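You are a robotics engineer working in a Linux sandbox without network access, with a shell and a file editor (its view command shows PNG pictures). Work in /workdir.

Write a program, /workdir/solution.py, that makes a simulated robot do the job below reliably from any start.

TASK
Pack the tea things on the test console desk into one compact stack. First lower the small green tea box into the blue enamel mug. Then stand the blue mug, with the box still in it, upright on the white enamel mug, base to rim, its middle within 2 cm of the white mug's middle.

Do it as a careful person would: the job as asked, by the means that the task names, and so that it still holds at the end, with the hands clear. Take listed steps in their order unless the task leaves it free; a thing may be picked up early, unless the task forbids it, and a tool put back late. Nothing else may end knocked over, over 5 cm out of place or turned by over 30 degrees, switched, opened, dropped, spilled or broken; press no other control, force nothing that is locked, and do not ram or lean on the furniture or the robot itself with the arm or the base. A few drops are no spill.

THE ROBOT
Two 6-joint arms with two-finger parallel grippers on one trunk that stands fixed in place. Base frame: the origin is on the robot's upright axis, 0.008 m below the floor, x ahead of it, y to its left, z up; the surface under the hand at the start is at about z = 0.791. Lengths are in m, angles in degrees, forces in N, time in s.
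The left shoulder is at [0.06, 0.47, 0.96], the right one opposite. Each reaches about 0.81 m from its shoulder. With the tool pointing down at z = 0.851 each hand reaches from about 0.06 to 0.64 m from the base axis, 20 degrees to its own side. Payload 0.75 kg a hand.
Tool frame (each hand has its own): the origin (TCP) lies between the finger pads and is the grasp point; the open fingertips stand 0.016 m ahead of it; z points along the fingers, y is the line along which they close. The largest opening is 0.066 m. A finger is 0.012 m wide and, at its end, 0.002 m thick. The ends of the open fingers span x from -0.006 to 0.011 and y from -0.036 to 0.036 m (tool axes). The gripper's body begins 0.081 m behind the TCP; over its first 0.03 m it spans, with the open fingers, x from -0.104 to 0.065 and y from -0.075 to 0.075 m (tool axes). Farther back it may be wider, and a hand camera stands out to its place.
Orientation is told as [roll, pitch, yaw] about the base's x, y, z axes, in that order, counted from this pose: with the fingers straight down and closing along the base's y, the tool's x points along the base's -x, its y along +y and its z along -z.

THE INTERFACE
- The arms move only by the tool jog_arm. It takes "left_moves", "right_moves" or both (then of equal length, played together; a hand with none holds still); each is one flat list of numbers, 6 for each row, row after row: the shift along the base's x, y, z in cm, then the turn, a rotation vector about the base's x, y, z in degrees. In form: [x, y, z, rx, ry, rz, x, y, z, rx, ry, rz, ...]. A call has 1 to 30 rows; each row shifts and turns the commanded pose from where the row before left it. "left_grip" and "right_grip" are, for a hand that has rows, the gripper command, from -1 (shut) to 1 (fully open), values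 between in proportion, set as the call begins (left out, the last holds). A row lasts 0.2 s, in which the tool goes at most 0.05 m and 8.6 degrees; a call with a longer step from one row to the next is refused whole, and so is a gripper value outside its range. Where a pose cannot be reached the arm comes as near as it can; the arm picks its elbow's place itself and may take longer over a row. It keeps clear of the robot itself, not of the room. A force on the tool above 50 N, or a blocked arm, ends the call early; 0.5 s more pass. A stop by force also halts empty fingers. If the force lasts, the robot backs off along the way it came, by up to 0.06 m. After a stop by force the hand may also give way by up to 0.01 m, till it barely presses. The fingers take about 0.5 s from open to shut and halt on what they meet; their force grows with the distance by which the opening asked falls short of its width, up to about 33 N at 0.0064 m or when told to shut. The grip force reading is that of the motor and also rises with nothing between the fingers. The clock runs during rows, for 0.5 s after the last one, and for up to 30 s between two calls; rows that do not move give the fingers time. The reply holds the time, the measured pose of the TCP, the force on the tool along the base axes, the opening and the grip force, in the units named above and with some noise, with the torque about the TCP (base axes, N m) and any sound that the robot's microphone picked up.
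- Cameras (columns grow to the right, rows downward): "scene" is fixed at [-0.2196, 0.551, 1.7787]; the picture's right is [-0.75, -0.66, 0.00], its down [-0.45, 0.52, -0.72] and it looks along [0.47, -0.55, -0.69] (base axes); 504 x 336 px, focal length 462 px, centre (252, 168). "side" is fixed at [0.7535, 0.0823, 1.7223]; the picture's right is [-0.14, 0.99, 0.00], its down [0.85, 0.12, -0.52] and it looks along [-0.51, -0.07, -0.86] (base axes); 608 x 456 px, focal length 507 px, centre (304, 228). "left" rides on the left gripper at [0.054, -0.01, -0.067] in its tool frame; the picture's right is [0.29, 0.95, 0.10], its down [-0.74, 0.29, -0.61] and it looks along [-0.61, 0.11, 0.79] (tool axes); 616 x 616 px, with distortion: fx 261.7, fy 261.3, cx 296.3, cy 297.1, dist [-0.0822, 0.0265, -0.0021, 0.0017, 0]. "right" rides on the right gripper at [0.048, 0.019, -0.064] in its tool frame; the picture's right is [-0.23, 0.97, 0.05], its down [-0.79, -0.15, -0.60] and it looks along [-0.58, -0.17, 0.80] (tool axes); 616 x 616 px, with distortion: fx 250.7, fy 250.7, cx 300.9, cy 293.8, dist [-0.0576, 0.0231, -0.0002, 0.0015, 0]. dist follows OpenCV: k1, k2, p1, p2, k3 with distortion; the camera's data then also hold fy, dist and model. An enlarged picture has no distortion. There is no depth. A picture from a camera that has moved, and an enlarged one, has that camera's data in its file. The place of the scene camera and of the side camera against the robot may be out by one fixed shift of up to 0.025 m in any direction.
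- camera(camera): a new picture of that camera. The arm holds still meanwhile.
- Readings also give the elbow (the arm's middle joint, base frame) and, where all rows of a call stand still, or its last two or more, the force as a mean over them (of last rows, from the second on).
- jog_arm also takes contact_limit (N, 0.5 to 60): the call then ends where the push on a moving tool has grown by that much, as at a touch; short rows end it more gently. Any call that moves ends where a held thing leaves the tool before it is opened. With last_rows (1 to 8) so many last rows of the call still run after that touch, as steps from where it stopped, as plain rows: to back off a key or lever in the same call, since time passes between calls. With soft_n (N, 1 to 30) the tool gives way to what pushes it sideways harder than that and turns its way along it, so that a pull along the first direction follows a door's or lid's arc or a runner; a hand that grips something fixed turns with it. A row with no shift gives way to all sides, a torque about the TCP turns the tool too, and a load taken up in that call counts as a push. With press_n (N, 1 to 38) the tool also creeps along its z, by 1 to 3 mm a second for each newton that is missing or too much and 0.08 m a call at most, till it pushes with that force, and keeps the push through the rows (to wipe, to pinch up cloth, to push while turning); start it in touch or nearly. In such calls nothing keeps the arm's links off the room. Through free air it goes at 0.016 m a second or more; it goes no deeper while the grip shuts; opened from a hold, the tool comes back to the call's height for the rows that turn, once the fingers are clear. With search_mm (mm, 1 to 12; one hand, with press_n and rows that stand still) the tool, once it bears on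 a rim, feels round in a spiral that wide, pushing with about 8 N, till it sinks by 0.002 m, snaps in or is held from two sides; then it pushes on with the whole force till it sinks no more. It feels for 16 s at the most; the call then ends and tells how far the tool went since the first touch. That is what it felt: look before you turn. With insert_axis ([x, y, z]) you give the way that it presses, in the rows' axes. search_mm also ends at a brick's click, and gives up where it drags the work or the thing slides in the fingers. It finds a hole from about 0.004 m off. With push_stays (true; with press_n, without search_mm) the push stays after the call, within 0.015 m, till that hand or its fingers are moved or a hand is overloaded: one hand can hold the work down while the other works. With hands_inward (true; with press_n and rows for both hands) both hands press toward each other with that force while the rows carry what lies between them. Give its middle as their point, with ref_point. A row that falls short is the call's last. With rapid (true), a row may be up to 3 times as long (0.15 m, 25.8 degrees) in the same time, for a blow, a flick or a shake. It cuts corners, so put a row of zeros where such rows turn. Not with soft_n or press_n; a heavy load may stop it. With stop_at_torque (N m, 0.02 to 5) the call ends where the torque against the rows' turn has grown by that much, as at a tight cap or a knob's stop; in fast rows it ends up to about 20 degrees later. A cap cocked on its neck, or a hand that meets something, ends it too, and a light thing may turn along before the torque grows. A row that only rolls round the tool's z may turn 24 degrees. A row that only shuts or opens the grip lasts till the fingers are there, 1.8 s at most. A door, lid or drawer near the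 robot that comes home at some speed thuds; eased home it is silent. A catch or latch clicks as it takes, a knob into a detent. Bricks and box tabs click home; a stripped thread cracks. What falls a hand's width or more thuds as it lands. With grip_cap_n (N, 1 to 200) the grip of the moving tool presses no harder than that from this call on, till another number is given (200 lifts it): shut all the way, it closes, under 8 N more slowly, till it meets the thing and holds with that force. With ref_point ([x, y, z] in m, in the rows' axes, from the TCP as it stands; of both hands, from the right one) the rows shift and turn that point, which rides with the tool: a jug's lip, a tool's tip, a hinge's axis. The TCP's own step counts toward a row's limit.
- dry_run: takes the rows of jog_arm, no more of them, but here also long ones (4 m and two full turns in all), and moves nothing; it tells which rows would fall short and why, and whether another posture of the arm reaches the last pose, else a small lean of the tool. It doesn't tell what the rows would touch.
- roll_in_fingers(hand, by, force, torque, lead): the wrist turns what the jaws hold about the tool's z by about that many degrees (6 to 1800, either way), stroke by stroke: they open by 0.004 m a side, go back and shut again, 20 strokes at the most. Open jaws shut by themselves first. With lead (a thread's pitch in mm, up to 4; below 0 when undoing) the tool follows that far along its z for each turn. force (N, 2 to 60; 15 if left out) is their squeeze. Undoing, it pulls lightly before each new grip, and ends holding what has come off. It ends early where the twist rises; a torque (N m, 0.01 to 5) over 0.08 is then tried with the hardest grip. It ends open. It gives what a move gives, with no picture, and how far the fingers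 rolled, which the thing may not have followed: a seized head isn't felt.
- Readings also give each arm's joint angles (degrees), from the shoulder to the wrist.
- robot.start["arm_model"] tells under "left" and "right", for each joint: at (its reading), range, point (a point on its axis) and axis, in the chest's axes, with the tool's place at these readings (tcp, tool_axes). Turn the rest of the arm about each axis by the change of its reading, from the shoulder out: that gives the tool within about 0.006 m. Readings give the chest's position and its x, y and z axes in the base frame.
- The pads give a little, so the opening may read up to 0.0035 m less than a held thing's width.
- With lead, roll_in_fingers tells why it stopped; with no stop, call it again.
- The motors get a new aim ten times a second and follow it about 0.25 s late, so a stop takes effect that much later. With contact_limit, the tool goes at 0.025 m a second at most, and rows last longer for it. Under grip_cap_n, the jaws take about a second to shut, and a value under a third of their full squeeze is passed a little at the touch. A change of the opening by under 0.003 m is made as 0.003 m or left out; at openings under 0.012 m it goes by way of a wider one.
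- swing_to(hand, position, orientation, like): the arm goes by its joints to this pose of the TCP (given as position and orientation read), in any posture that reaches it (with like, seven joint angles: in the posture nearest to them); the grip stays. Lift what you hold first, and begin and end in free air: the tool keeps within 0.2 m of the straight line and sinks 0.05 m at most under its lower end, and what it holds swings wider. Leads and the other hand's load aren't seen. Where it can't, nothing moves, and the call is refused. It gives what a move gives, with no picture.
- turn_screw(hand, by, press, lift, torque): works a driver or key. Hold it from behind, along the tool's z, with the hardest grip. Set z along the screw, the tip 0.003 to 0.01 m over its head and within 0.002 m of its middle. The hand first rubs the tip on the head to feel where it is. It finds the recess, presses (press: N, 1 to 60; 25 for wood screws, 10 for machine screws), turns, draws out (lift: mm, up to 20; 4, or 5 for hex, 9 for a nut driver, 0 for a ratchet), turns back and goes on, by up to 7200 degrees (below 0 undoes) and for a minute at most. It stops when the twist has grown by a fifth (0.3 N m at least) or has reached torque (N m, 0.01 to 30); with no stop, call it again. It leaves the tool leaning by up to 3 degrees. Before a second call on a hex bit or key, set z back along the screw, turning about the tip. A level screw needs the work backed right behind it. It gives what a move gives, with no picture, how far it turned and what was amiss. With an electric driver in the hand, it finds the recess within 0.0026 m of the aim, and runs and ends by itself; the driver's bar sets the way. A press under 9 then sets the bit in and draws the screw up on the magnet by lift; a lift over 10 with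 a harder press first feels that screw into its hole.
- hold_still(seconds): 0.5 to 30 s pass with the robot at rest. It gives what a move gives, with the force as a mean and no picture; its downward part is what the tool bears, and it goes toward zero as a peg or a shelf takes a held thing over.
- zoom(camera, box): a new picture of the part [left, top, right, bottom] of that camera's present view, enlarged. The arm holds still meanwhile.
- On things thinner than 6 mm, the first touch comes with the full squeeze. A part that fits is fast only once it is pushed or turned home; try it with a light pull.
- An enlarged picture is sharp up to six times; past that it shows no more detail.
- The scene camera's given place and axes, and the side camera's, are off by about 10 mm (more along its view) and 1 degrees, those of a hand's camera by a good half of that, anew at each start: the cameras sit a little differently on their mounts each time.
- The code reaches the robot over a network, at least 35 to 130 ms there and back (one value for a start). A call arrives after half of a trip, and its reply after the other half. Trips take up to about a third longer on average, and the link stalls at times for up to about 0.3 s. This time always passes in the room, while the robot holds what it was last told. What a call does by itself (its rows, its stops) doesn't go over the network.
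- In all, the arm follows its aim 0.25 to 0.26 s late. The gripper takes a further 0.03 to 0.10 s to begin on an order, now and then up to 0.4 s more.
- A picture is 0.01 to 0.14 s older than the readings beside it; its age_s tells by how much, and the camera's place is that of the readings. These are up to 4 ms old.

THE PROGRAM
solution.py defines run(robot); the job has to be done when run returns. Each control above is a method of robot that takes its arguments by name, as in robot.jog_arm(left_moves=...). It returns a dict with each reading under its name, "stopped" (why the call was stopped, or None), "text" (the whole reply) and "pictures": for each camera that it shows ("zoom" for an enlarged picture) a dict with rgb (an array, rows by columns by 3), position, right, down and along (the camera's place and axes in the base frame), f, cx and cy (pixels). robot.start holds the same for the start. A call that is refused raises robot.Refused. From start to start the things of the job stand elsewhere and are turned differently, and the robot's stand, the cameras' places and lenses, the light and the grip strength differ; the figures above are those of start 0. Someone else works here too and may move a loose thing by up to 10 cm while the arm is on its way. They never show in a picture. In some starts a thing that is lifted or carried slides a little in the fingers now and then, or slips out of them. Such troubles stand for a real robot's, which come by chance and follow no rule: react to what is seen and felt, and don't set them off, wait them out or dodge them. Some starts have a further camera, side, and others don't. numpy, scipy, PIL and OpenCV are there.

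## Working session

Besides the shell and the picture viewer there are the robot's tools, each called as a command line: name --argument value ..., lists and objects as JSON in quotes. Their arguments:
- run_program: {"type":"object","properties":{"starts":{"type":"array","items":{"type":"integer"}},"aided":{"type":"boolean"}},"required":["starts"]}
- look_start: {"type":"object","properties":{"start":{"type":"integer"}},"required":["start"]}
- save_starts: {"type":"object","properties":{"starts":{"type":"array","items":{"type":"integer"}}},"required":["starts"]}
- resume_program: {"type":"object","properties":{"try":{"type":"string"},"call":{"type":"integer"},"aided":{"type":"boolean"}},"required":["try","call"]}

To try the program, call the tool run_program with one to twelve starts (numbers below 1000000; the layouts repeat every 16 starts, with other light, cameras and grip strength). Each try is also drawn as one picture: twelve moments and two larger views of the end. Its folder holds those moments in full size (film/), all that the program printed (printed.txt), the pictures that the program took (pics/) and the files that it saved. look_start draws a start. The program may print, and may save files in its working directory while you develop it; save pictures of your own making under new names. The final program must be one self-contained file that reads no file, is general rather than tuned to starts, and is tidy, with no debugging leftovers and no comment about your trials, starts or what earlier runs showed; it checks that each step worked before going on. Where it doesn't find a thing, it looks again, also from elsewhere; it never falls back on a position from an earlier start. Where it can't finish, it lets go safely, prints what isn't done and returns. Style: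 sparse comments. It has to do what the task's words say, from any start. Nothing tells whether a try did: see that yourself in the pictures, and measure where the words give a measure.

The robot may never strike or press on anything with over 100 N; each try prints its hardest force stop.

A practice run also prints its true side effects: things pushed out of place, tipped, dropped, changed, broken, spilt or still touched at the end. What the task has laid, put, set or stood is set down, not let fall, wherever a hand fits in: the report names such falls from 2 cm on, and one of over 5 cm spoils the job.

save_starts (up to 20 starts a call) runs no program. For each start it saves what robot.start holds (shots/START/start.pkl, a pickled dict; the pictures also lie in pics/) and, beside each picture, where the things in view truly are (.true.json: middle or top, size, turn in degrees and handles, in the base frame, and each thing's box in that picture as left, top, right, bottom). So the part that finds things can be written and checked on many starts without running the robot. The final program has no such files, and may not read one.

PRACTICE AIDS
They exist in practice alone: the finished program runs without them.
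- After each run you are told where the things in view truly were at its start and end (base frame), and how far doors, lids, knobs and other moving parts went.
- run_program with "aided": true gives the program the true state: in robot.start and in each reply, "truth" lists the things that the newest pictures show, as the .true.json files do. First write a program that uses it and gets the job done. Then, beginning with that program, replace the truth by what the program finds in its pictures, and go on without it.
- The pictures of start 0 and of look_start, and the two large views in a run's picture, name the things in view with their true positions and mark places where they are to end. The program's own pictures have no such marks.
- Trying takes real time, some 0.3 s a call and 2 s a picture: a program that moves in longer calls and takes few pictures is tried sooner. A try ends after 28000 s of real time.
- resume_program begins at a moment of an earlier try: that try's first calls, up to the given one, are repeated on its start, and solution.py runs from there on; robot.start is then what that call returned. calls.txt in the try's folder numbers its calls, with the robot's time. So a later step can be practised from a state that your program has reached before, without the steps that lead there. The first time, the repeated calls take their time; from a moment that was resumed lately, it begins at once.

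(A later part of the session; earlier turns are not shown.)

View /tmp/a.png

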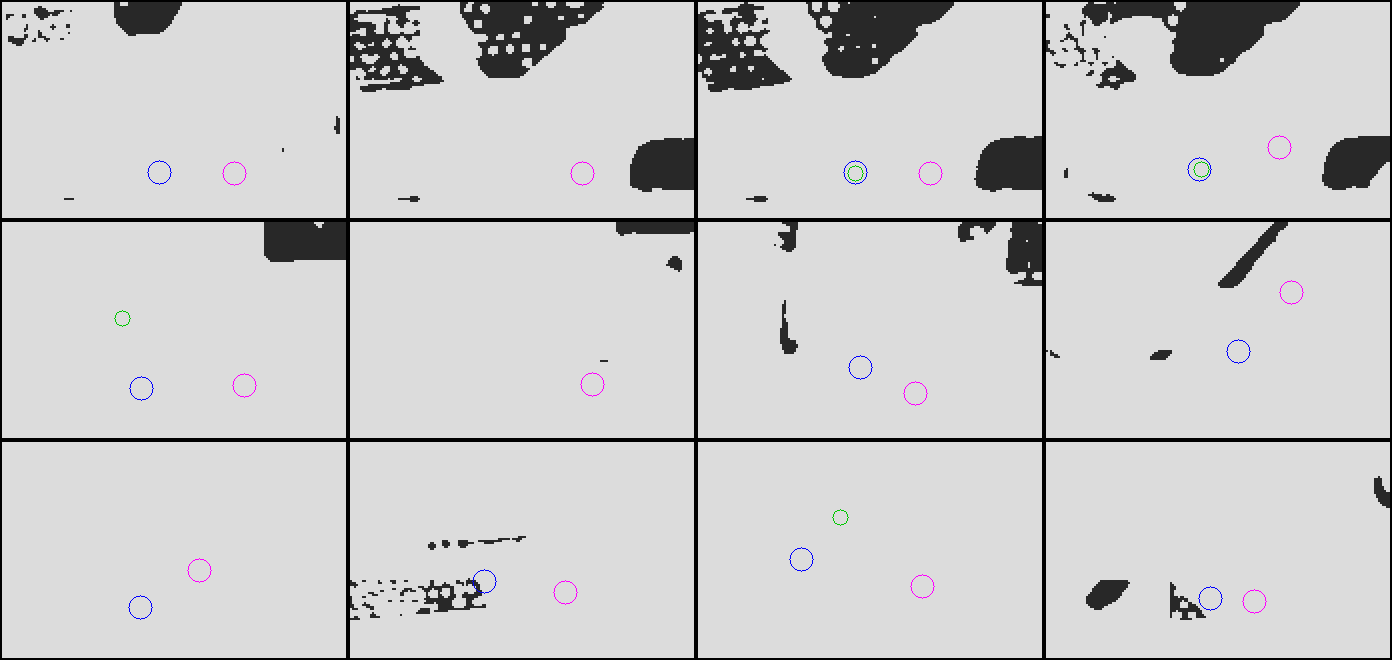

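```bash
cd /workdir && wc -l src/*.py && cat src/a_geometry.py src/b_vision.py
```

```text
  223 src/a_geometry.py
  258 src/b_vision.py
  447 src/c_world.py
  137 src/d_motion.py
  290 src/e_plan.py
  313 src/f_task.py
 1668 total
"""Lower the tea box into the blue mug, then stand the blue mug on the white mug.

Outline models of the things are fitted to every camera that sees them. A Kalman filter joins
these fits and learns on the way how far the cameras and the arms are from their readings.
"""
import contextlib
import itertools
from collections import namedtuple

import cv2
import numpy as np
from scipy.ndimage import gaussian_filter1d, maximum_filter1d
from scipy.optimize import minimize
from scipy.spatial import ConvexHull, cKDTree
from scipy.spatial.transform import Rotation

DEG = np.pi / 180
HANDS = ("left", "right")
SIDE = {"left": 1, "right": -1}
OTHER = {"left": "right", "right": "left"}
UP = np.array([0.0, 0.0, 1.0])
TOOL_DOWN = np.diag([-1.0, 1.0, -1.0])
FULL_OPENING = 0.066

# Proportions of the things at size 1; the size itself is measured.
MUG_HEIGHT, STACK_STEP = 0.0842, 0.08
RIM_RADIUS, RIM_LEVEL, RIM_WIDTH = 0.0452, 0.084, 0.0027
WALL_OUTER, WALL_INNER, MUG_FLOOR = 0.0435, 0.0408, 0.006
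HANDLE_OFFSET = 0.016  #D
HANDLE = np.array([[51, 0, 73], [55, 0, 74], [64, 0, 74], [72, 0, 69], [76.5, 0, 60], [76, 0, 50], [71, 0, 40],
                   [63, 0, 31], [52, 0, 24]]) / 1000
BOX_HALF = np.array([0.0292, 0.0186, 0.0451])
FLASK_RADIUS, FLASK_HEIGHT = 0.033, 0.215
DESK_HEIGHT = 0.78
PANEL_LEAN = 11 * DEG


# ---------------------------------------------------------------- geometry

def turn(vector):
    return cv2.Rodrigues(np.asarray(vector, float))[0]


def about(axis, angle):
    """Rotation matrices about a coordinate axis; the angle may be an array."""
    angle = np.asarray(angle, float)
    i, j = (axis + 1) % 3, (axis + 2) % 3
    R = np.zeros(angle.shape + (3, 3))
    R[..., axis, axis] = 1
    R[..., i, i] = R[..., j, j] = np.cos(angle)
    R[..., j, i] = np.sin(angle)
    R[..., i, j] = -R[..., j, i]
    return R


def frame(position=(0, 0, 0), R=np.eye(3)):
    position = np.asarray(position, float)
    T = np.zeros(np.broadcast_shapes(position.shape[:-1], R.shape[:-2]) + (4, 4))
    T[..., :3, :3], T[..., :3, 3], T[..., 3, 3] = R, position, 1
    return T


def inverse(T):
    return np.linalg.inv(T)


def apply(T, points):
    return points @ np.swapaxes(T[..., :3, :3], -1, -2) + T[..., None, :3, 3]


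def point(T, local):
    return T[..., :3, :3] @ np.asarray(local, float) + T[..., :3, 3]


def shifted(T, by):
    return frame(T[..., :3, 3] + by, T[..., :3, :3])


def nudge(T, by):
    return frame(T[:3, 3] + by[:3], turn(by[3:]) @ T[:3, :3])


def gap(A, B):
    """The nudge that takes pose B to pose A."""
    return np.r_[A[:3, 3] - B[:3, 3], Rotation.from_matrix(A[:3, :3] @ B[:3, :3].T).as_rotvec()]


def norm(v):
    return np.linalg.norm(v, axis=-1)


def unit(v):
    return v / np.maximum(norm(v), 1e-12)[..., None]


def wrap(angle):
    return (angle + np.pi) % (2 * np.pi) - np.pi


def yaw_of(T):
    return np.arctan2(T[..., 1, 0], T[..., 0, 0])


def tilt_of(T):
    return np.arccos(np.clip(T[2, 2], -1, 1))


def levelled(R):
    """The nearest orientation that has one of its axes upright."""
    axis = R[:, np.abs(R[2]).argmax()]
    return turn(unit(np.cross(axis * axis[2], UP)) * np.arccos(min(abs(axis[2]), 1))) @ R


def ring(radius, z, count):
    a = np.arange(count) * 2 * np.pi / count
    return np.stack([radius * np.cos(a), radius * np.sin(a), np.full(count, z)], 1)


def corners(low, high):
    return np.array(list(itertools.product(*zip(low, high))), float)


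def spread(across, up, tilt, yaw):
    return np.array([across, across, up, tilt * DEG, tilt * DEG, yaw * DEG])


class Solid:
    """A convex body, for clearances and for what hides what."""

    def __init__(self, vertices):
        self.hull = ConvexHull(vertices)
        self.planes = np.unique(self.hull.equations.round(6), axis=0)

    def points(self, step):
        ends = self.hull.points[self.hull.simplices[:, [0, 1, 1, 2, 2, 0]]].reshape(-1, 2, 3)
        return np.unique(np.concatenate([np.linspace(a, b, int(norm(b - a) / step) + 2) for a, b in ends]).round(5), axis=0)

    def distance(self, points):
        return (points @ self.planes[:, :3].T + self.planes[:, 3]).max(-1)

    def blocks(self, eye, points, margin):
        start = self.planes[:, :3] @ eye + self.planes[:, 3] - margin
        slope = (points - eye) @ self.planes[:, :3].T
        cross = -start / np.where(np.abs(slope) < 1e-12, 1e-12, slope)
        return np.where(slope < 0, cross, 0).max(-1).clip(0) < np.where(slope >= 0, cross, 1).min(-1).clip(None, 1)


def block(low, high):
    return Solid(corners(low, high))


def post(radius, height):
    return Solid(np.r_[ring(radius, 0, 12), ring(radius, height, 12)])


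# ---------------------------------------------------------------- the robot's body

FINGER_TIP = np.array([[7.2, 0, 16.6], [-2.5, 0, 16.6], [7.2, 2.2, 16.6], [-2.5, 2.2, 16.6]]) / 1000
FINGER_KNEE = np.array([[19.3, 5.8, -41], [-23, 5.8, -41], [19.3, 26.8, -41], [-23, 26.8, -41]]) / 1000
FINGER_ROOT = corners((-0.027, 0.006, -0.076), (0.028, 0.036, -0.05))
FINGERS = {side: [Solid(np.r_[FINGER_KNEE, end] * (1, side, 1)) for end in (FINGER_TIP, FINGER_ROOT)] for side in (-1, 1)}
BRACKET = np.array([[-102, 24, -81], [-119, 24, -125], [-75, 24, -145], [-60, 24, -97], [-30, 14, -100], [-30, 14, -135]]) / 1000
PALM = [Solid(np.r_[corners((-0.021, -0.076, -0.095), (0.021, 0.076, -0.074)),
                    corners((-0.035, -0.012, -0.095), (0.035, 0.012, -0.074))]),
        Solid(np.r_[BRACKET, BRACKET * (1, -1, 1)]),
        block((-0.034, -0.034, -0.225), (0.034, 0.034, -0.095))]
HAND_CAMERA = block((-0.012, -0.012, -0.024), (0.012, 0.012, 0.002))
LINK = block((-0.032, -0.036, -0.02), (0.032, 0.036, 0.3))
STAND = block((-0.2, -0.62, 0.79), (0.2, 0.62, 0.835))


def hand_solids(tool, opening):
    fingers = [(tool @ frame((0, side * opening / 2, 0)), solid) for side in (-1, 1) for solid in FINGERS[side]]
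    return fingers + [(tool, solid) for solid in PALM]


class Arm:
    """Kinematics of one arm, from the model in the start reading."""

    def __init__(self, hand, start):
        model = start["arm_model"][hand]
        points = np.array(model["point"])
        self.hand = hand
        self.signs = np.where([1, 0, 0, 1, 0, 1], np.sign(model["axis"][0][2]), 1)
        self.limits = np.sort(np.delete(model["range"], 2, 0) * DEG * self.signs[:, None], 1)
        self.shoulder = points[1] + start["chest position"]
        upper = points[3] - points[1]
        self.upper, self.fore = norm(upper), norm(points[5] - points[3])
        self.tool = norm(model["tcp"] - points[5])
        self.crank = np.arctan2(np.cross(model["axis"][1], UP) @ upper, upper[2]) - model["at"][1] * DEG

    def joints(self, reading):
        return np.delete(reading[self.hand + "_joint angles"], 2) * DEG * self.signs

    def links(self, q):
        """Frames of the upper arm, the forearm and the tool."""
        base = about(2, q[..., 0])
        upper = frame(self.shoulder, base @ about(1, q[..., 1] + self.crank))
        fore = frame(point(upper, self.upper * UP), base @ about(1, q[..., 1] + q[..., 2]))
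        R = fore[..., :3, :3] @ about(2, q[..., 3]) @ about(1, q[..., 4]) @ about(2, q[..., 5])
        return upper, fore, frame(point(fore, self.fore * UP) + self.tool * R[..., 2], R)

    def forward(self, q):
        return self.links(q)[2]

    def solve(self, T):
        """Elbow-up joint angles for tool poses, and the reach that is left over."""
        wrist = point(T, -self.tool * UP) - self.shoulder
        a, b, d = self.upper, self.fore, norm(wrist)
        heading = np.arctan2(wrist[..., 1], wrist[..., 0])
        lean = np.arctan2(norm(wrist[..., :2]), wrist[..., 2]) - np.arccos(np.clip((a * a + d * d - b * b) / (2 * a * d), -1, 1))
        fore = lean + np.arccos(np.clip((d * d - a * a - b * b) / (2 * a * b), -1, 1))
        W = np.swapaxes(about(2, heading) @ about(1, fore), -1, -2) @ T[..., :3, :3]
        q = np.stack([heading, lean - self.crank, fore - lean + self.crank, np.arctan2(W[..., 1, 2], W[..., 0, 2]),
                      np.arccos(np.clip(W[..., 2, 2], -1, 1)), np.arctan2(W[..., 2, 1], -W[..., 2, 0])], -1)
        return q, a + b - d


def read_pose(reading, hand):
    R = Rotation.from_euler("xyz", reading[hand + "_orientation"], degrees=True).as_matrix()
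    return frame(reading[hand + "_position"], R @ TOOL_DOWN)


# ---------------------------------------------------------------- pictures

class View:
    """One picture with its lens and the colour channels that the outlines are sought in."""

    def __init__(self, camera, picture):
        self.camera = camera
        axes = np.stack([picture["right"], picture["down"], picture["along"]], 1)
        self.given = frame(picture["position"], Rotation.from_matrix(axes).as_matrix())
        self.focal = np.array([picture["f"], picture.get("fy", picture["f"])])
        self.centre = np.array([picture["cx"], picture["cy"]]) - 0.5
        self.dist = picture.get("dist")
        self.height, self.width = picture["rgb"].shape[:2]
        rgb = cv2.GaussianBlur(np.asarray(picture["rgb"], np.float32), (0, 0), 0.6)
        few = rgb[::4, ::4].reshape(-1, 3)
        plain = few[(np.ptp(few, axis=1) < 0.25 * few.max(1)) & (few.mean(1) > 80)]
        rgb /= np.percentile(plain, 60, axis=0).astype(np.float32) if len(plain) > 50 else 128
        r, g, b = np.moveaxis(rgb, 2, 0).copy()
        grey = (r + g + b) / 3
        level = grey + 0.12

        def ramp(value, low, high):
            return np.clip((value - low) / (high - low), 0, 1)

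        self.channels = {
            "r": r, "b": b, "grey": grey,
            "dark": ramp(-grey, -0.9, -0.1),
            "carton": ramp(((r + g) / 2 - b) / level, 0.12, 0.42),
            "green": ramp((g - b) / level, 0.22, 0.36) * ramp((g - r) / level, -0.08, -0.02),
            "blue": ramp((b - r) / level, 0.08, 0.36),
            "bluish": ramp((b - r) / level, -0.04, 0.3),
            "tea": ramp((r - np.maximum(g, b)) / level, 0.08, 0.22),
        }

    def pixels(self, points):
        """Pixels of points given in the camera's axes; those behind it land far outside."""
        depth = points[..., 2]
        x, y = (np.where(depth > 0.005, points[..., i] / np.maximum(depth, 0.005), 9).clip(-9, 9) for i in (0, 1))
        if self.dist is not None:
            k1, k2, p1, p2, k3 = self.dist
            r2 = np.minimum(x * x + y * y, 5)
            bend = 1 + r2 * (k1 + r2 * (k2 + r2 * k3))
            x, y = (x * bend + 2 * p1 * x * y + p2 * (r2 + 2 * x * x),
                    y * bend + 2 * p2 * x * y + p1 * (r2 + 2 * y * y))
        return np.stack([x, y], -1) * self.focal + self.centre

    def shows(self, pixels):
        return ((pixels >= 2) & (pixels <= (self.width - 3, self.height - 3))).all(-1)

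    def sample(self, channel, pixels):
        flat = pixels.reshape(-1, 2).astype(np.float32)
        padded = np.pad(flat, ((0, 1024 - len(flat) % 1024), (0, 0))).reshape(-1, 1024, 2)
        values = cv2.remap(self.channels[channel], padded, None, cv2.INTER_LINEAR, borderMode=cv2.BORDER_REPLICATE)
        return values.ravel()[:len(flat)].reshape(pixels.shape[:-1])


def along_edges(starts, ends, step):
    counts = np.maximum(norm(ends - starts) // step, 1).astype(int)
    share = np.concatenate([(np.arange(n) + 0.5) / n for n in counts])[:, None]
    starts, ends = np.repeat(starts, counts, 0), np.repeat(ends, counts, 0)
    return starts + share * (ends - starts), unit(ends - starts)


def silhouette(vertices, eye):
    """Edges round a convex body, running clockwise in the picture of an eye."""
    ahead = unit(vertices.mean(0) - eye)
    right = unit(np.cross((0.3, 0.5, 0.81), ahead))
    rays = vertices - eye
    flat = np.stack([rays @ right, rays @ np.cross(ahead, right)], 1) / np.maximum(rays @ ahead, 1e-3)[:, None]
    hull = vertices[cv2.convexHull((1000 * flat).astype(np.float32), returnPoints=False)[:, 0]]
    return hull, np.roll(hull, -1, 0)


BOX_VERTICES = np.concatenate([corners(-half, half) for half in BOX_HALF - 0.003 * (1 - np.eye(3))])
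MUG_VERTICES = np.concatenate([ring(radius, z, 48) for radius, z in (
    (WALL_OUTER - 0.007, 0), (WALL_OUTER - 0.002, 0.003), (WALL_OUTER, 0.009), (WALL_OUTER, MUG_HEIGHT))])


def outline(name, eye, size):
    """Pieces (points, tangents, channel, is a dark line) of a thing's outline as an eye sees it.

    For the fingers, the size is their opening.
    """
    if name == "fingers":
        starts = np.array([FINGER_KNEE[1], FINGER_TIP[1], FINGER_TIP[2]]) + (0, size / 2, 0)
        ends = np.array([FINGER_TIP[1], FINGER_TIP[0], FINGER_KNEE[2]]) + (0, size / 2, 0)
        return [(*along_edges(np.r_[starts, ends * (1, -1, 1)], np.r_[ends, starts * (1, -1, 1)], 0.002), "dark", False)]
    if name == "box":
        return [(*along_edges(*silhouette(BOX_VERTICES * size, eye), 0.003), "carton", False)]
    rim = ring(RIM_RADIUS * size, RIM_LEVEL * size, 90)
    pieces = [(rim, unit(np.cross(UP, rim)), {"blue": "b", "white": "r"}.get(name, "grey"), True)]
    if name == "blue":
        points, tangents = along_edges(*silhouette(MUG_VERTICES * size, eye), 0.005)
        crossing = points + (eye - points) * ((rim[0, 2] - points[:, 2]) / (eye[2] - points[:, 2]))[:, None]
        clear = (norm(crossing[:, :2]) > (RIM_RADIUS + 0.005) * size) & (points[:, 2] < rim[0, 2] - 0.01)
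        pieces.append((points[clear], tangents[clear], "bluish", False))
    return pieces


class Edges:
    """Edge strength along the normals of an outline, and how the outline moves with the pose."""

    def __init__(self, view, name, pose, size, hidden, reach):
        self.reach = reach
        parts = []
        for local, tangents, channel, is_line in outline(name, inverse(pose)[:3, 3], size):
            points = apply(pose, local)
            pixels = view.pixels(points)
            seen = view.shows(pixels) & ~hidden(points)
            points, pixels, tangents = points[seen], pixels[seen], tangents[seen] @ pose[:3, :3].T
            motion = (view.pixels(points[:, None] + 1e-5 * np.eye(3)) - pixels[:, None]) / 1e-5
            along = unit(np.einsum("ni,nij->nj", tangents, motion))
            normals = along[:, ::-1] * (1, -1)
            shift = np.einsum("nij,nj->ni", motion, normals)
            step = np.maximum(0.5, 0.0003 * norm(shift))[:, None]

            def profile(at):
                ticks = (at + np.arange(-reach - 2, reach + 3) * step)[..., None] * normals[:, None]
                return sum(view.sample(channel, (pixels + k * step * along)[:, None] + ticks) for k in (-2, 0, 2)) / 3

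            if is_line:
                half = np.maximum(1.1, RIM_WIDTH * size * norm(shift) / 2)[:, None]
                inner, outer = profile(-half), profile(half)
                drop, rise = (inner[:, :-4] - inner[:, 4:]).clip(0), (outer[:, 4:] - outer[:, :-4]).clip(0)
                bead = (inner[:, 4:] + outer[:, :-4] + profile(0)[:, 2:-2]) / 3
                dark = np.clip(3.5 * (1 - bead / np.maximum(inner[:, :-4], outer[:, 4:]).clip(0.1)), 0, 1)
                # The far side of a rim shows best by its inner edge, the near side by its outer edge.
                facing = -(unit(local[seen] * (1, 1, 0)) @ pose[:3, :3].T * unit(points)).sum(1)
                near = np.clip(facing / 0.3, 0, 1)[:, None]
                strength = dark * (np.sqrt(drop * rise) + np.minimum(0.1, near * rise + (1 - near) * 0.6 * drop)) / 0.08
            else:
                values = profile(0)
                strength = (values[:, :-4] - values[:, 4:]).clip(0) / 0.15
            parts.append((strength, np.c_[shift, np.cross(points - pose[:3, 3], shift)] / step,
                          np.full(len(step), is_line), pixels))
        self.strength, self.slopes, self.is_line, self.pixels = map(np.concatenate, zip(*parts))

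    def search(self, root, widths, random):
        """The nudge, out of those that are likely, that lays most of the outline on edges."""
        best = np.zeros(6)
        response = self.strength ** 2 / (self.strength ** 2 + 1.5)
        rows = np.arange(len(response))
        for width in widths:
            trials = best + width * random.normal(size=(900, 6)) @ root.T
            trials[0] = best
            blur = max(1.0, 0.2 * width * np.median(norm(self.slopes @ root)))
            soft = gaussian_filter1d(maximum_filter1d(response, int(blur) * 2 + 1), blur)
            soft[:, [0, -1]] = 0
            at = np.rint(trials @ self.slopes.T + self.reach).astype(int).clip(0, 2 * self.reach)
            best = trials[np.argsort(soft[rows, at].sum(1))[-3:]].mean(0)
        return best

    def peaks(self):
        ticks = np.arange(-self.reach, self.reach + 1)
        at = (self.strength * np.exp(-0.5 * (ticks / self.reach) ** 2))[:, 1:-1].argmax(1) + 1
        before, top, after = (self.strength[np.arange(len(at)), at + k] for k in (-1, 0, 1))
        fine = np.clip(0.5 * (after - before) / np.maximum(2 * top - before - after, 1e-6), -1, 1)
        return ticks[at] + fine, top


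def turning_about(centre, pose, across, depth, tilt):
    """Covariance of a pose in a camera's axes that is unsure about a centre; depth is a share."""
    ray = point(pose, centre)
    covariance, lever = np.diag(spread(across, across, tilt, tilt) ** 2), np.eye(6)
    covariance[:3, :3] += np.outer(ray, ray) * depth ** 2
    lever[:3, 3:] = np.cross(np.eye(3), pose[:3, 3] - ray).T
    return lever @ covariance @ lever.T


class Sighting:
    """A thing's pose in a camera's axes, fitted near a guess, and how firmly the picture holds it."""

    def __init__(self, view, name, guess, size, covariance, hidden, seed=0):
        self.view, self.name, self.size, self.pose = view, name, size, guess
        self.expected = self.matched = self.quality = 0
        root = np.linalg.cholesky(covariance)
        random = np.random.default_rng(seed)
        for reach, widths in ((70, (1.4, 0.7, 0.35)), (30, (0.5, 0.25, 0.12, 0.06))):
            edges = Edges(view, name, self.pose, size, hidden, reach)
            self.expected = max(self.expected, len(edges.slopes))
            if len(edges.slopes) < 14:
                return
            self.pose = nudge(self.pose, edges.search(root, widths, random))
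        prior = np.zeros((7, 7))
        prior[:6, :6], prior[6, 6] = 0.5 * inverse(root), 1.0
        for reach in (10, 7, 5, 5):
            edges = Edges(view, name, self.pose, size, hidden, reach)
            offsets, strength = edges.peaks()
            strong = strength > 1
            if strong.sum() < 14:
                return
            # The last column lets colour edges lie a little outside or inside the true outline.
            slopes = np.c_[edges.slopes, ~edges.is_line]
            away, step = np.r_[gap(self.pose, guess), 0], np.zeros(7)
            for tolerance in (reach, 4, 2.5, 2.5):
                closeness = strong * np.clip(1 - ((offsets - slopes @ step) / tolerance) ** 2, 0, 1)
                weights = closeness * 1.6 * np.sqrt(min(1, 14 / strong.sum()))
                step = np.linalg.lstsq(np.r_[slopes * weights[:, None], prior],
                                       np.r_[offsets * weights, -prior @ away], rcond=None)[0]
            self.pose = nudge(self.pose, step[:6])
        self.expected, self.matched = len(offsets), int((closeness > 0.35).sum())
        self.quality = np.mean(closeness * np.minimum(strength / 3, 1)) - 0.004 * norm(prior @ away) ** 2
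        rows = np.c_[slopes[:, 6], slopes[:, :6], slopes[:, :6] @ step[:6] - offsets] * weights[:, None]
        reduced = np.linalg.qr(np.r_[rows, np.eye(8)[:1]], mode="r")[1:7, 1:]
        centre = RIM_LEVEL * size * UP * (name not in ("box", "fingers"))
        model_error = reduced[:, :6] @ turning_about(centre, self.pose, 0.0003, 0.005, 0.6) @ reduced[:, :6].T
        reduced = np.linalg.solve(np.linalg.cholesky(np.eye(6) + model_error), reduced)
        self.weight, self.offset = reduced[:, :6], reduced[:, 6]

    @property
    def share(self):
        return self.matched / max(self.expected, 1)

    @property
    def good(self):
        return self.matched >= 18 and self.share >= 0.55 + 5 / self.matched

    def misfit(self, pose, size):
        return self.weight @ gap(frame(pose[:3, 3] * self.size / size, pose[:3, :3]), self.pose) + self.offset


def desk_grid(step):
    return np.stack(np.meshgrid(np.arange(0.1, 0.85, step), np.arange(-0.6, 0.6, step), 0.0, indexing="ij"), -1)[:, :, 0]


def summits(score, apart, count):
    score = score.copy()
    for _ in range(count):
        i, j = np.unravel_index(score.argmax(), score.shape)
        yield i, j, score[i, j]
        score[max(i - apart, 0):i + apart + 1, max(j - apart, 0):j + apart + 1] = -np.inf


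def dark_rings(view, camera, level, size):
    """Places of level dark rings, as a rim of the given size would have to lie to look so."""
    step, pad = 0.002, 34
    grid = desk_grid(step) + level * UP
    pixels = view.pixels(apply(inverse(camera), grid))
    flat = np.pad(view.sample("grey", pixels) * view.shows(pixels), pad + 3)
    rows, cols = grid.shape[:2]

    def cut(image, margin, di, dj, border):
        return image[margin + di:margin + di + rows + 2 * border, margin + dj:margin + dj + cols + 2 * border]

    directions = ring(1, 0, 32)[:, :2]
    lines = []
    for di, dj in np.rint(2.6 * directions[:16]).astype(int):
        depth = np.minimum(cut(flat, 3, di, dj, pad), cut(flat, 3, -di, -dj, pad)) - cut(flat, 3, 0, 0, pad)
        lines.append(cv2.dilate(np.clip(depth / 0.15 - 0.1, 0, 1), np.ones((3, 3))))
    lines = [line - 0.5 * cv2.blur(line, (15, 15)) for line in lines]
    radii = RIM_RADIUS * size * np.linspace(0.78, 1.28, 12)
    scores = np.array([sum(cut(lines[k % 16], pad, di, dj, 0) for k, (di, dj) in
                           enumerate(np.rint(radius / step * directions).astype(int))) / 32 for radius in radii])
    eye = camera[:3, 3]
    return [eye + (grid[i, j] - eye) * RIM_RADIUS * size / radii[scores[:, i, j].argmax()]
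            for i, j, score in summits(scores.max(0), 12, 5) if score > 0.25]
```

```bash
cd /workdir && cat src/c_world.py
```

```text
# ---------------------------------------------------------------- the estimate of the scene

PLAY = np.array([0.0007] * 3 + [0.25 * DEG] * 3)
FLASK = post(FLASK_RADIUS, FLASK_HEIGHT)
CLUTTER_STEP = 0.007


class World:
    """Kalman filter over the things' poses and size and the errors of the cameras and arms."""

    def __init__(self, start):
        self.reading = start
        self.arms = {hand: Arm(hand, start) for hand in HANDS}
        self.mounts = {hand: inverse(read_pose(start, hand)) @ View(hand, start["pictures"][hand]).given for hand in HANDS}
        self.slots, self.things, self.flasks, self.panel, self.clutter = {}, {}, [], None, -1
        self.x, self.P = np.zeros(0), np.zeros((0, 0))
        self.renew("desk", [0.07, 0.006, 0.025])
        for camera in start["pictures"]:
            self.renew(camera, spread(0.005, 0.005, 0.6, 0.6) if camera in HANDS else spread(0.018, 0.018, 1.0, 1.0))
        for hand in HANDS:
            self.renew(hand + " joints", np.array([1.4, 0.9, 0.9, 3.0, 3.0, 3.0, 0.4, 0.7]) * DEG)
            self.renew(hand + " play", PLAY)
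        for name in LABELS:
            self.renew(name, PLAY)

    def renew(self, key, sigma):
        if key not in self.slots:
            self.slots[key] = np.arange(len(sigma)) + len(self.x)
            self.x, self.P = np.pad(self.x, (0, len(sigma))), np.pad(self.P, (0, len(sigma)))
        slot = self.slots[key]
        self.x[slot] = self.P[slot] = self.P[:, slot] = 0
        self.loosen(key, sigma)

    def loosen(self, key, sigma):
        self.P[self.slots[key], self.slots[key]] += np.square(sigma)

    def value(self, key):
        return self.x[self.slots[key]]

    def put(self, name, pose, sigma, holder="desk"):
        self.things[name] = holder, inverse(self.base(holder)) @ pose
        self.renew(name, sigma)

    def size(self, name="mug"):
        return 0.96 + self.x[0] + self.x[1] * (name == "box")

    def desk(self):
        return DESK_HEIGHT * self.size() + self.x[2]

    def over_desk(self, points):
        return self.panel is None or (self.panel[:3, 3] - points) @ self.panel[:3, 0] > 0

    def joint_error(self, hand, q):
        error = self.value(hand + " joints")
        return error[:6] + (0, error[6] * np.sin(q[1]), 0, 0, error[7] * np.sin(q[1] + q[2] + q[4]), 0)

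    def tool(self, hand, read=None):
        """Where the tool truly is."""
        read = read_pose(self.reading, hand) if read is None else read
        arm = self.arms[hand]
        q = arm.solve(read)[0]
        true, model = arm.forward(np.array([q + self.joint_error(hand, q), q]))
        return nudge(true @ inverse(model) @ read, self.value(hand + " play"))

    def base(self, holder):
        if holder == "desk":
            return frame(self.desk() * UP)
        return self.tool(holder) if holder in HANDS else self.pose(holder)

    def chain(self, name):
        """The thing and, in turn, whatever bears it."""
        return [name] + (self.chain(self.things[name][0]) if name in self.things else [])

    def borne_by(self, holder):
        return [name for name in self.things if holder in self.chain(name)]

    def apart_from(self, holder):
        return [name for name in self.things if holder not in self.chain(name)]

    def forget(self, name):
        for each in self.borne_by(name):
            del self.things[each]

    def pose(self, name):
        if name not in self.things:
            raise Setback(f"the {LABELS[name]} is not where it was expected")
        holder, anchor = self.things[name]
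        return self.base(holder) @ nudge(anchor, self.value(name))

    def mount(self, hand):
        return nudge(self.mounts[hand], self.value(hand))

    def camera(self, view):
        if view.camera not in HANDS:
            return nudge(view.given, self.value(view.camera))
        return self.tool(view.camera, view.given @ inverse(self.mounts[view.camera])) @ self.mount(view.camera)

    def opening(self, hand):
        return self.reading[hand + "_gripper_width"]

    def expect(self, view, name):
        """A thing's pose in the camera's axes, and its size."""
        if name == "fingers":
            return inverse(self.mount(view.camera)), self.opening(view.camera)
        return inverse(self.camera(view)) @ self.pose(name), self.size(name)

    def linearise(self, view, name, function):
        keys = [view.camera]
        if name != "fingers":
            *things, holder = self.chain(name)
            hands = {view.camera, holder}.intersection(HANDS)
            keys += ["desk"] + things + [hand + part for hand in hands for part in (" joints", " play")]
        value, slopes = function(*self.expect(view, name)), np.zeros((6, len(self.x)))
        for i in np.concatenate([self.slots[key] for key in keys]):
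            self.x[i] += 1e-6
            slopes[:, i] = (function(*self.expect(view, name)) - value) / 1e-6
            self.x[i] -= 1e-6
        return value, slopes

    def robot_solids(self, hand):
        tool, arm = self.tool(hand), self.arms[hand]
        upper, fore, _ = arm.links(arm.solve(tool)[0])
        return hand_solids(tool, self.opening(hand)) + [(upper, LINK), (fore, LINK)]

    def hider(self, view, name, margin=0.0015):
        """A test of which points, in the camera's axes, lie behind something other than the thing."""
        camera, size = self.camera(view), self.size()
        others = {other: self.pose(other) for other in self.things if other != name}
        solids = [(np.eye(4), STAND)] + [(frame(foot), FLASK) for foot in self.flasks]
        if name != "fingers":
            solids += self.robot_solids("left") + self.robot_solids("right")
            solids += [(self.tool(hand) @ self.mount(hand), HAND_CAMERA) for hand in HANDS if hand != view.camera]
        if "box" in others:
            solids.append((others.pop("box"), block(-BOX_HALF * size, BOX_HALF * size)))
        solids = [(inverse(pose) @ camera, solid) for pose, solid in solids]
        mugs = [inverse(pose) @ camera for pose in others.values()]

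        def hidden(points):
            out = np.zeros(len(points), bool)
            for T, solid in solids:
                out |= solid.blocks(T[:3, 3], apply(T, points), margin)
            for T in mugs:
                eye, rays = T[:3, 3], apply(T, points) - T[:3, 3]
                a, b = norm(rays[:, :2]) ** 2 + 1e-12, rays[:, :2] @ eye[:2]
                for radius in (WALL_OUTER * size - 0.001, RIM_RADIUS * size + 0.002):
                    root = b * b - a * (eye[:2] @ eye[:2] - radius ** 2)
                    for sign in (-1, 1):
                        share = (-b + sign * np.sqrt(np.abs(root))) / a
                        z = eye[2] + share * rays[:, 2]
                        out |= (root > 0) & (share > 0) & (share < 1) & (z > 0.004) & (z < MUG_HEIGHT * size + 0.003)
            return out

        return hidden

    def sight(self, view, name):
        pose, size = self.expect(view, name)
        _, slopes = self.linearise(view, name, lambda T, s: gap(frame(T[:3, 3] * size / s, T[:3, :3]), pose))
        covariance = slopes @ self.P @ slopes.T + np.diag(spread(0.001, 0.001, 0.5, 0.5) ** 2)
        hidden, fits = self.hider(view, name), []
        while len(fits) < 5 and not any(fit.quality > 0.75 for fit in fits):
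            fits.append(Sighting(view, name, pose, size, covariance, hidden, len(fits)))
        return max(fits, key=lambda fit: fit.quality)

    def absorb(self, sightings):
        """Update the estimate; returns the sightings that agree with it."""
        sightings = [s for s in sightings if s.good]
        before, root = self.x.copy(), np.linalg.cholesky(self.P)
        while sightings:
            z = np.zeros(len(before))
            for _ in range(3):
                misfits, slopes = map(np.concatenate, zip(*[self.linearise(s.view, s.name, s.misfit) for s in sightings]))
                A = slopes @ root
                target, weights = A @ z - misfits, np.ones(len(misfits))
                for _ in range(8):
                    information = A.T @ (A * weights[:, None]) + np.eye(len(z))
                    z = np.linalg.solve(information, A.T @ (weights * target))
                    errors = ((A @ z - target).reshape(-1, 6) ** 2).sum(1)
                    weights = np.repeat(0.6 / (1 + errors / 15), 6)
                step = before + root @ z - self.x
                self.x += step
                if np.abs(step).max() < 0.01:
                    break
            if errors.max() < 200:
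                half = root @ np.linalg.cholesky(inverse(information))
                self.P = half @ half.T
                break
            del sightings[errors.argmax()]
            self.x = before.copy()
        return sightings

    def observe(self, views, names, trusted=True):
        """Fit the things near where they are expected; returns those that are not there. Trusted ones may be hidden."""
        def found(name, among):
            expected = sum(s.expected for s in sightings if s.name == name and s.expected > 24)
            return (trusted + sum(s.matched for s in among if s.name == name and s.good)) / (1 + expected)

        sightings = [self.sight(view, name) for view in views for name in names]
        held = self.absorb([s for s in sightings if found(s.name, sightings) > 0.3])
        seen = {s.name for s in held}
        held += self.absorb([self.sight(s.view, s.name) for s in sightings if s not in held and s.name in seen])
        dbg_sightings(self, sightings, held)  #D
        return [name for name in names if found(name, held) < 0.45 and sum(s.name == name for s in held) < 2]


# ---------------------------------------------------------------- finding things afresh

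def wall_colour(sighting):
    """Which mug a rim belongs to, or None where too little of its outside shows."""
    view, pose, size = sighting.view, sighting.pose, sighting.size
    wall = np.concatenate([ring(WALL_OUTER * size, z * size, 36) for z in (0.02, 0.035, 0.05)])
    facing = (unit(wall * (1, 1, 0)) * unit(inverse(pose)[:3, 3] - wall)).sum(1) > 0.2
    pixels = view.pixels(apply(pose, wall[facing]))
    pixels = pixels[view.shows(pixels)]
    if len(pixels) < 8:
        return None
    if view.sample("blue", pixels).mean() > 0.55:
        return "blue"
    plain = (view.sample("grey", pixels) > 0.55) & (view.sample("blue", pixels) < 0.4)
    return "white" if plain.mean() > 0.6 else None


def rim_sightings(world, view):
    """All mug rims in a picture, each with the place where that mug stands on the desk."""
    camera, size = world.camera(view), world.size()
    eye, level, top = camera[:3, 3], world.desk() + RIM_LEVEL * size, RIM_LEVEL * size * UP
    hidden = world.hider(view, "mug")
    for centre in dark_rings(view, camera, level, size):
        guess = inverse(camera) @ frame(centre - top)
        sighting = Sighting(view, "mug", guess, size, turning_about(top, guess, 0.002, 0.03, 2.5), hidden)
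        if sighting.good and sighting.matched > 35:
            ray = point(camera @ sighting.pose, top) - eye
            growth = eye[2] / (level - ray[2])
            if abs(growth - 1) < 0.18:
                yield sighting, np.r_[(eye + growth * ray)[:2], world.desk()]


def find_by_rim(world, views, name):
    rims = [(s, foot, wall_colour(s)) for view in views for s, foot in rim_sightings(world, view)]

    def group(place):
        return [s for s, foot, colour in rims if norm(foot - place) < 0.06 and colour in (name, None)]

    taken = [world.pose(other)[:3, 3] for other in world.things if other != "box"]
    places = [foot for _, foot, colour in rims if colour == name and all(norm(foot - each) > 0.05 for each in taken)]
    if places:
        place = max(places, key=lambda each: sum(s.matched * s.share ** 2 for s in group(each)))
        world.put(name, frame(place), spread(0.04, 0.0002, 0.1, 0.1))
        for sighting in group(place):
            sighting.name = name
        if world.absorb(group(place)):
            yield


def colour_votes(world, views, channel, heights, combine=np.mean, erosion=1):
    """The places of the desk over which the cameras agree best that something small has a colour."""
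    grid, layers = desk_grid(0.004) + world.desk() * UP, []
    for height in heights:
        pixels = [view.pixels(apply(inverse(world.camera(view)), grid + height * UP)) for view in views]
        votes = np.array([cv2.erode(view.sample(channel, p) * view.shows(p), np.ones((erosion, erosion)))
                          for view, p in zip(views, pixels)])
        layers.append(cv2.GaussianBlur(votes.sum(0) - 0.8 * votes.max(0), (0, 0), 3))
    score = cv2.morphologyEx(combine(layers, axis=0), cv2.MORPH_TOPHAT, np.ones((41, 41))) * world.over_desk(grid)
    return [(grid[i, j], value) for i, j, value in summits(score, 18, 3)]


class Blob:
    """Lays a convex body, less any opening in it, over a colour in several pictures at once."""

    def __init__(self, world, views, worth, *shapes):
        self.shapes, self.cameras = shapes, [(view, inverse(world.camera(view))) for view in views]
        for view in views:
            view.channels["area"] = np.cumsum(worth(view.channels), 1, np.float32)

    def uncovered(self, pose):
        total = 0
        for (view, camera), (vertices, sign) in itertools.product(self.cameras, zip(self.shapes, (1, -1))):
            T = camera @ pose
            pixels = view.pixels(apply(T, along_edges(*silhouette(vertices, inverse(T)[:3, 3]), 0.003)[0]))
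            pixels = pixels.clip(0, (view.width - 1, view.height - 1))
            rise = (np.roll(pixels[:, 1], -1) - np.roll(pixels[:, 1], 1)) / 2
            total -= sign * view.sample("area", pixels) @ rise * abs(T[2, 3]) ** 3 / norm(T[:3, 3]) / view.focal[0] ** 2
        return 1e4 * total

    def improve(self, pose, axes):
        basis = np.diag([0.008] * 3 + [12 * DEG] * 3)[axes]
        best = minimize(lambda d: self.uncovered(nudge(pose, d @ basis)), np.zeros(len(axes)), method="Nelder-Mead",
                        bounds=[(-6, 6)], options={"initial_simplex": np.eye(len(axes) + 1)[:, 1:], "xatol": 0.1, "fatol": 0.2})
        return nudge(pose, best.x @ basis)


def blob_of(world, views, name):
    own, other = ("carton", "blue") if name == "box" else ("blue", "carton")

    def worth(colours):
        may_hide = np.maximum(0.95 * colours[other], 0.65 * (colours["dark"] > 0.5))
        return colours[own] - (1 - colours[own]) * (1 - may_hide)

    shapes = [BOX_VERTICES] if name == "box" else [MUG_VERTICES[::2], ring(WALL_OUTER, MUG_HEIGHT, 24)]
    return Blob(world, views, worth, *(shape * world.size(name) for shape in shapes))


def find_by_blue(world, views, name):
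    """The mug may stand on the desk, on the other mug, or askew on something else."""
    blob, poses = blob_of(world, views, name), []
    for level in (0, STACK_STEP * world.size()):
        for foot, _ in colour_votes(world, views, "blue", level + np.array([0.01, 0.025, 0.04])):
            poses.append(blob.improve(frame(foot + level * UP), [0, 1]))
    for pose in sorted((pose for pose in poses if world.over_desk(pose[:3, 3])), key=blob.uncovered)[:2]:
        world.put(name, pose, spread(0.005, 0.001, 0.5, 0.1))
        yield
        world.put(name, blob.improve(pose, [0, 1, 2, 3, 4]), spread(0.005, 0.005, 6, 0.1))
        yield


def find_by_green(world, views, name):
    size, blob, poses = world.size(name), blob_of(world, views, name), []
    feet = [foot for foot, votes in colour_votes(world, views, "green", (0.012, 0.03, 0.05, 0.07)) if votes > 0.08]
    if "blue" in world.things:
        floor = point(world.pose("blue"), MUG_FLOOR * UP)
        feet = [floor if norm(foot - floor) < WALL_INNER else foot for foot in feet] + [floor]
    for foot, face in itertools.product(feet, (np.eye(3), about(0, np.pi / 2), about(1, np.pi / 2))):
        centre = foot + np.abs(face[2]) @ BOX_HALF * size * UP
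        turned = sorted(frame(centre, about(2, np.arange(8) * np.pi / 8) @ face), key=blob.uncovered)
        poses += [blob.improve(pose, [0, 1, 5]) for pose in turned[:2]]

    def fit(pose):
        world.put(name, pose, sigma)
        sightings = [world.sight(view, name) for view in views]
        return sum(s.matched for s in sightings if s.good) / (1 + sum(s.expected for s in sightings)), sightings

    for sigma in (spread(0.004, 0.001, 0.3, 5), spread(0.004, 0.004, 5, 5)):
        poses = sorted((pose for pose in poses if world.over_desk(pose[:3, 3])), key=blob.uncovered)[:6]
        if poses:
            share, sightings = fit(max(poses[:4], key=lambda pose: fit(pose)[0]))
            if share > 0.6 and world.absorb(sightings):
                yield
        poses = [blob.improve(pose, list(range(6))) for pose in poses]


# A finder puts the thing into the world at one likely pose after another, and yields at each.
FINDERS = {"blue": (find_by_rim, find_by_blue), "white": (find_by_rim,), "box": (find_by_green,)}


def regain(world, views, name):
    """A second try for a thing that is not quite in its place; a held one may have slid or swung far."""
    holder, pose = world.things[name][0], world.pose(name)
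    if holder not in HANDS:
        world.loosen(name, spread(0.003, 0.001, 3, 2))
        return not world.observe(views, [name])
    blob, axes = blob_of(world, views, name), list(range(6 if name == "box" else 5))
    for guess in (blob.improve(blob.improve(pose, axes), axes), pose):
        world.put(name, guess, spread(0.006, 0.006, 8, 8), holder)
        if not world.observe(views, [name], trusted=False):
            return True
    return False


def find_handle(world, views, name):
    """Turn a mug's model to where the pictures show its handle."""
    pose, size = world.pose(name), world.size()
    yaws = np.arange(120) * 3 * DEG
    points = apply(pose @ frame(R=about(2, yaws)), along_edges(HANDLE[:-1], HANDLE[1:], 0.003)[0] * size)
    score = np.zeros(len(yaws))
    for view in views:
        local = apply(inverse(world.camera(view)), points)
        pixels = view.pixels(local)
        seen = view.shows(pixels) & ~world.hider(view, "handle")(local.reshape(-1, 3)).reshape(len(yaws), -1)
        along = np.gradient(pixels, axis=1)
        pitch = 0.001 * view.focal[0] / np.abs(local[..., 2:])
        ticks = pixels[:, :, None] + np.arange(-9, 10)[:, None] * (unit(along)[..., ::-1] * (1, -1) * pitch)[:, :, None]
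        values = gaussian_filter1d(view.sample("r", ticks), 0.8, axis=1)
        edges = np.clip(np.abs(values[..., 2:] - values[..., :-2]) / 0.07 - 0.2, 0, 1)
        colour = view.sample("blue", pixels) if name == "blue" else view.sample("grey", pixels) > 0.5
        weights = seen * norm(along / pitch) / 3
        score += (weights * (colour * edges[..., :8].max(-1) * edges[..., 9:].max(-1) - 0.35)).mean(1)
    score = gaussian_filter1d(score, 1.5, mode="wrap")
    holder, anchor = world.things[name]
    world.things[name] = holder, anchor @ frame(R=about(2, yaws[score.argmax()]))
    dbg("handle", name, round(score.max(), 2), round(np.roll(score, -score.argmax())[10:-10].max(), 2))  #D


def find_clutter(world, views):
    """Map where the desk shows as anything but plain; what is hidden now stays as it was seen before."""
    grid, votes = desk_grid(CLUTTER_STEP), 0
    for view in views:
        local = apply(inverse(world.camera(view)), grid)
        pixels = view.pixels(local)
        seen = view.shows(pixels)
        seen[seen] = ~world.hider(view, "desk", margin=0.008)(local[seen])
        marked = np.max([view.sample(channel, pixels) for channel in ("dark", "carton", "blue", "tea")], axis=0) > 0.55
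        votes += seen * (2 * marked - 1)
    world.clutter = cv2.blur(np.float32(votes + 0.5 * np.sign(world.clutter)), (4, 4))


def find_flasks(world, views):
    """Glass hardly shows, so a flask is found by the tea in it."""
    votes = colour_votes(world, views, "tea", (0.015, 0.035, 0.055), np.min, erosion=5)
    tea = np.r_[ring(0.028, 0.005, 16), ring(0.028, 0.075, 16)] * world.size()
    blob = Blob(world, views, lambda colours: colours["tea"] - 0.2, tea)
    world.flasks = [blob.improve(frame(foot), [0, 1])[:3, 3] for foot, value in votes if value > max(0.15, 0.55 * votes[0][1])]
    dbg("flask", np.array(world.flasks) * 1000, [round(float(v), 2) for f, v in votes])  #D


def past_fingers(world, view):
    """Mask of the part of a picture that the camera's own fingers leave free."""
    mask = np.ones((view.height, view.width), np.float32)
    if view.camera in HANDS:
        for pose, solid in hand_solids(*world.expect(view, "fingers"))[:4]:
            pixels = view.pixels(apply(pose, solid.points(0.001)))
            if view.shows(pixels).any():
                cv2.fillConvexPoly(mask, cv2.convexHull(pixels[view.shows(pixels)].astype(np.int32)), 0)
    return mask


def find_panel(world, views):
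    """The console's leaning back panel, as the plane behind the things on which upright edges agree best."""
    places = np.array([world.pose(name)[:3, 3] for name in world.things])
    middle = np.r_[places[:, :2].mean(0), world.desk()]
    cameras = [inverse(world.camera(view)) for view in views]
    grid = np.stack(np.meshgrid(0.0, np.arange(-0.55, 0.55, 0.01), np.arange(0.11, 0.56, 0.014), indexing="ij"), -1)[0]
    for view, camera in zip(views, cameras):
        blur = 0.005 * view.focal[0] / norm(point(camera, middle))
        view.channels.update(soft=cv2.GaussianBlur(view.channels["b"], (0, 0), blur), free=past_fingers(world, view))

    def plane(yaw, behind):
        normal = about(2, yaw)[:, 0]
        return frame(middle + normal * (behind + ((places - middle) @ normal).max()), about(2, yaw) @ about(1, PANEL_LEAN))

    def discord(guess):
        details, others, panel = [], -1, plane(*guess)
        for view, camera in zip(views, cameras):
            pixels = view.pixels(apply(camera @ panel, grid))
            values, in_front = view.sample("soft", pixels), np.clip(-inverse(camera @ panel)[0, 3] / 0.2, 0, 1)
            weight = in_front * cv2.erode(view.sample("free", pixels) * view.shows(pixels), np.ones((7, 3)))
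            details.append(weight * np.tanh((values - cv2.blur(values, (1, 7))) / 0.05))
            others += weight
        return np.sum(np.square(details) * (1 + 0.25 * others.clip(0))) - np.sum(sum(details) ** 2)

    guesses = np.stack(np.meshgrid(np.arange(-68, 69, 3) * DEG, np.arange(0.02, 0.3, 0.008), indexing="ij"), -1)
    simplex = np.array([[0, 0], [2 * DEG, 0], [0, 0.005]])
    fits = [minimize(discord, guesses[i, j], method="Nelder-Mead", options={"initial_simplex": guesses[i, j] + simplex, "maxfev": 30})
            for i, j, _ in summits(-np.apply_along_axis(discord, -1, guesses), 3, 5)]
    best = min(fits, key=lambda fit: fit.fun)
    world.panel = plane(*best.x)
    dbg("panel", round(best.x[0] / DEG, 1), round(world.panel[:3, 3] @ about(2, best.x[0])[:, 0], 3), round(best.fun), round(min([f.fun for f in fits if norm((f.x - best.x) * (0.2, 1)) > 0.025] + [0]) / best.fun, 2))  #D
```

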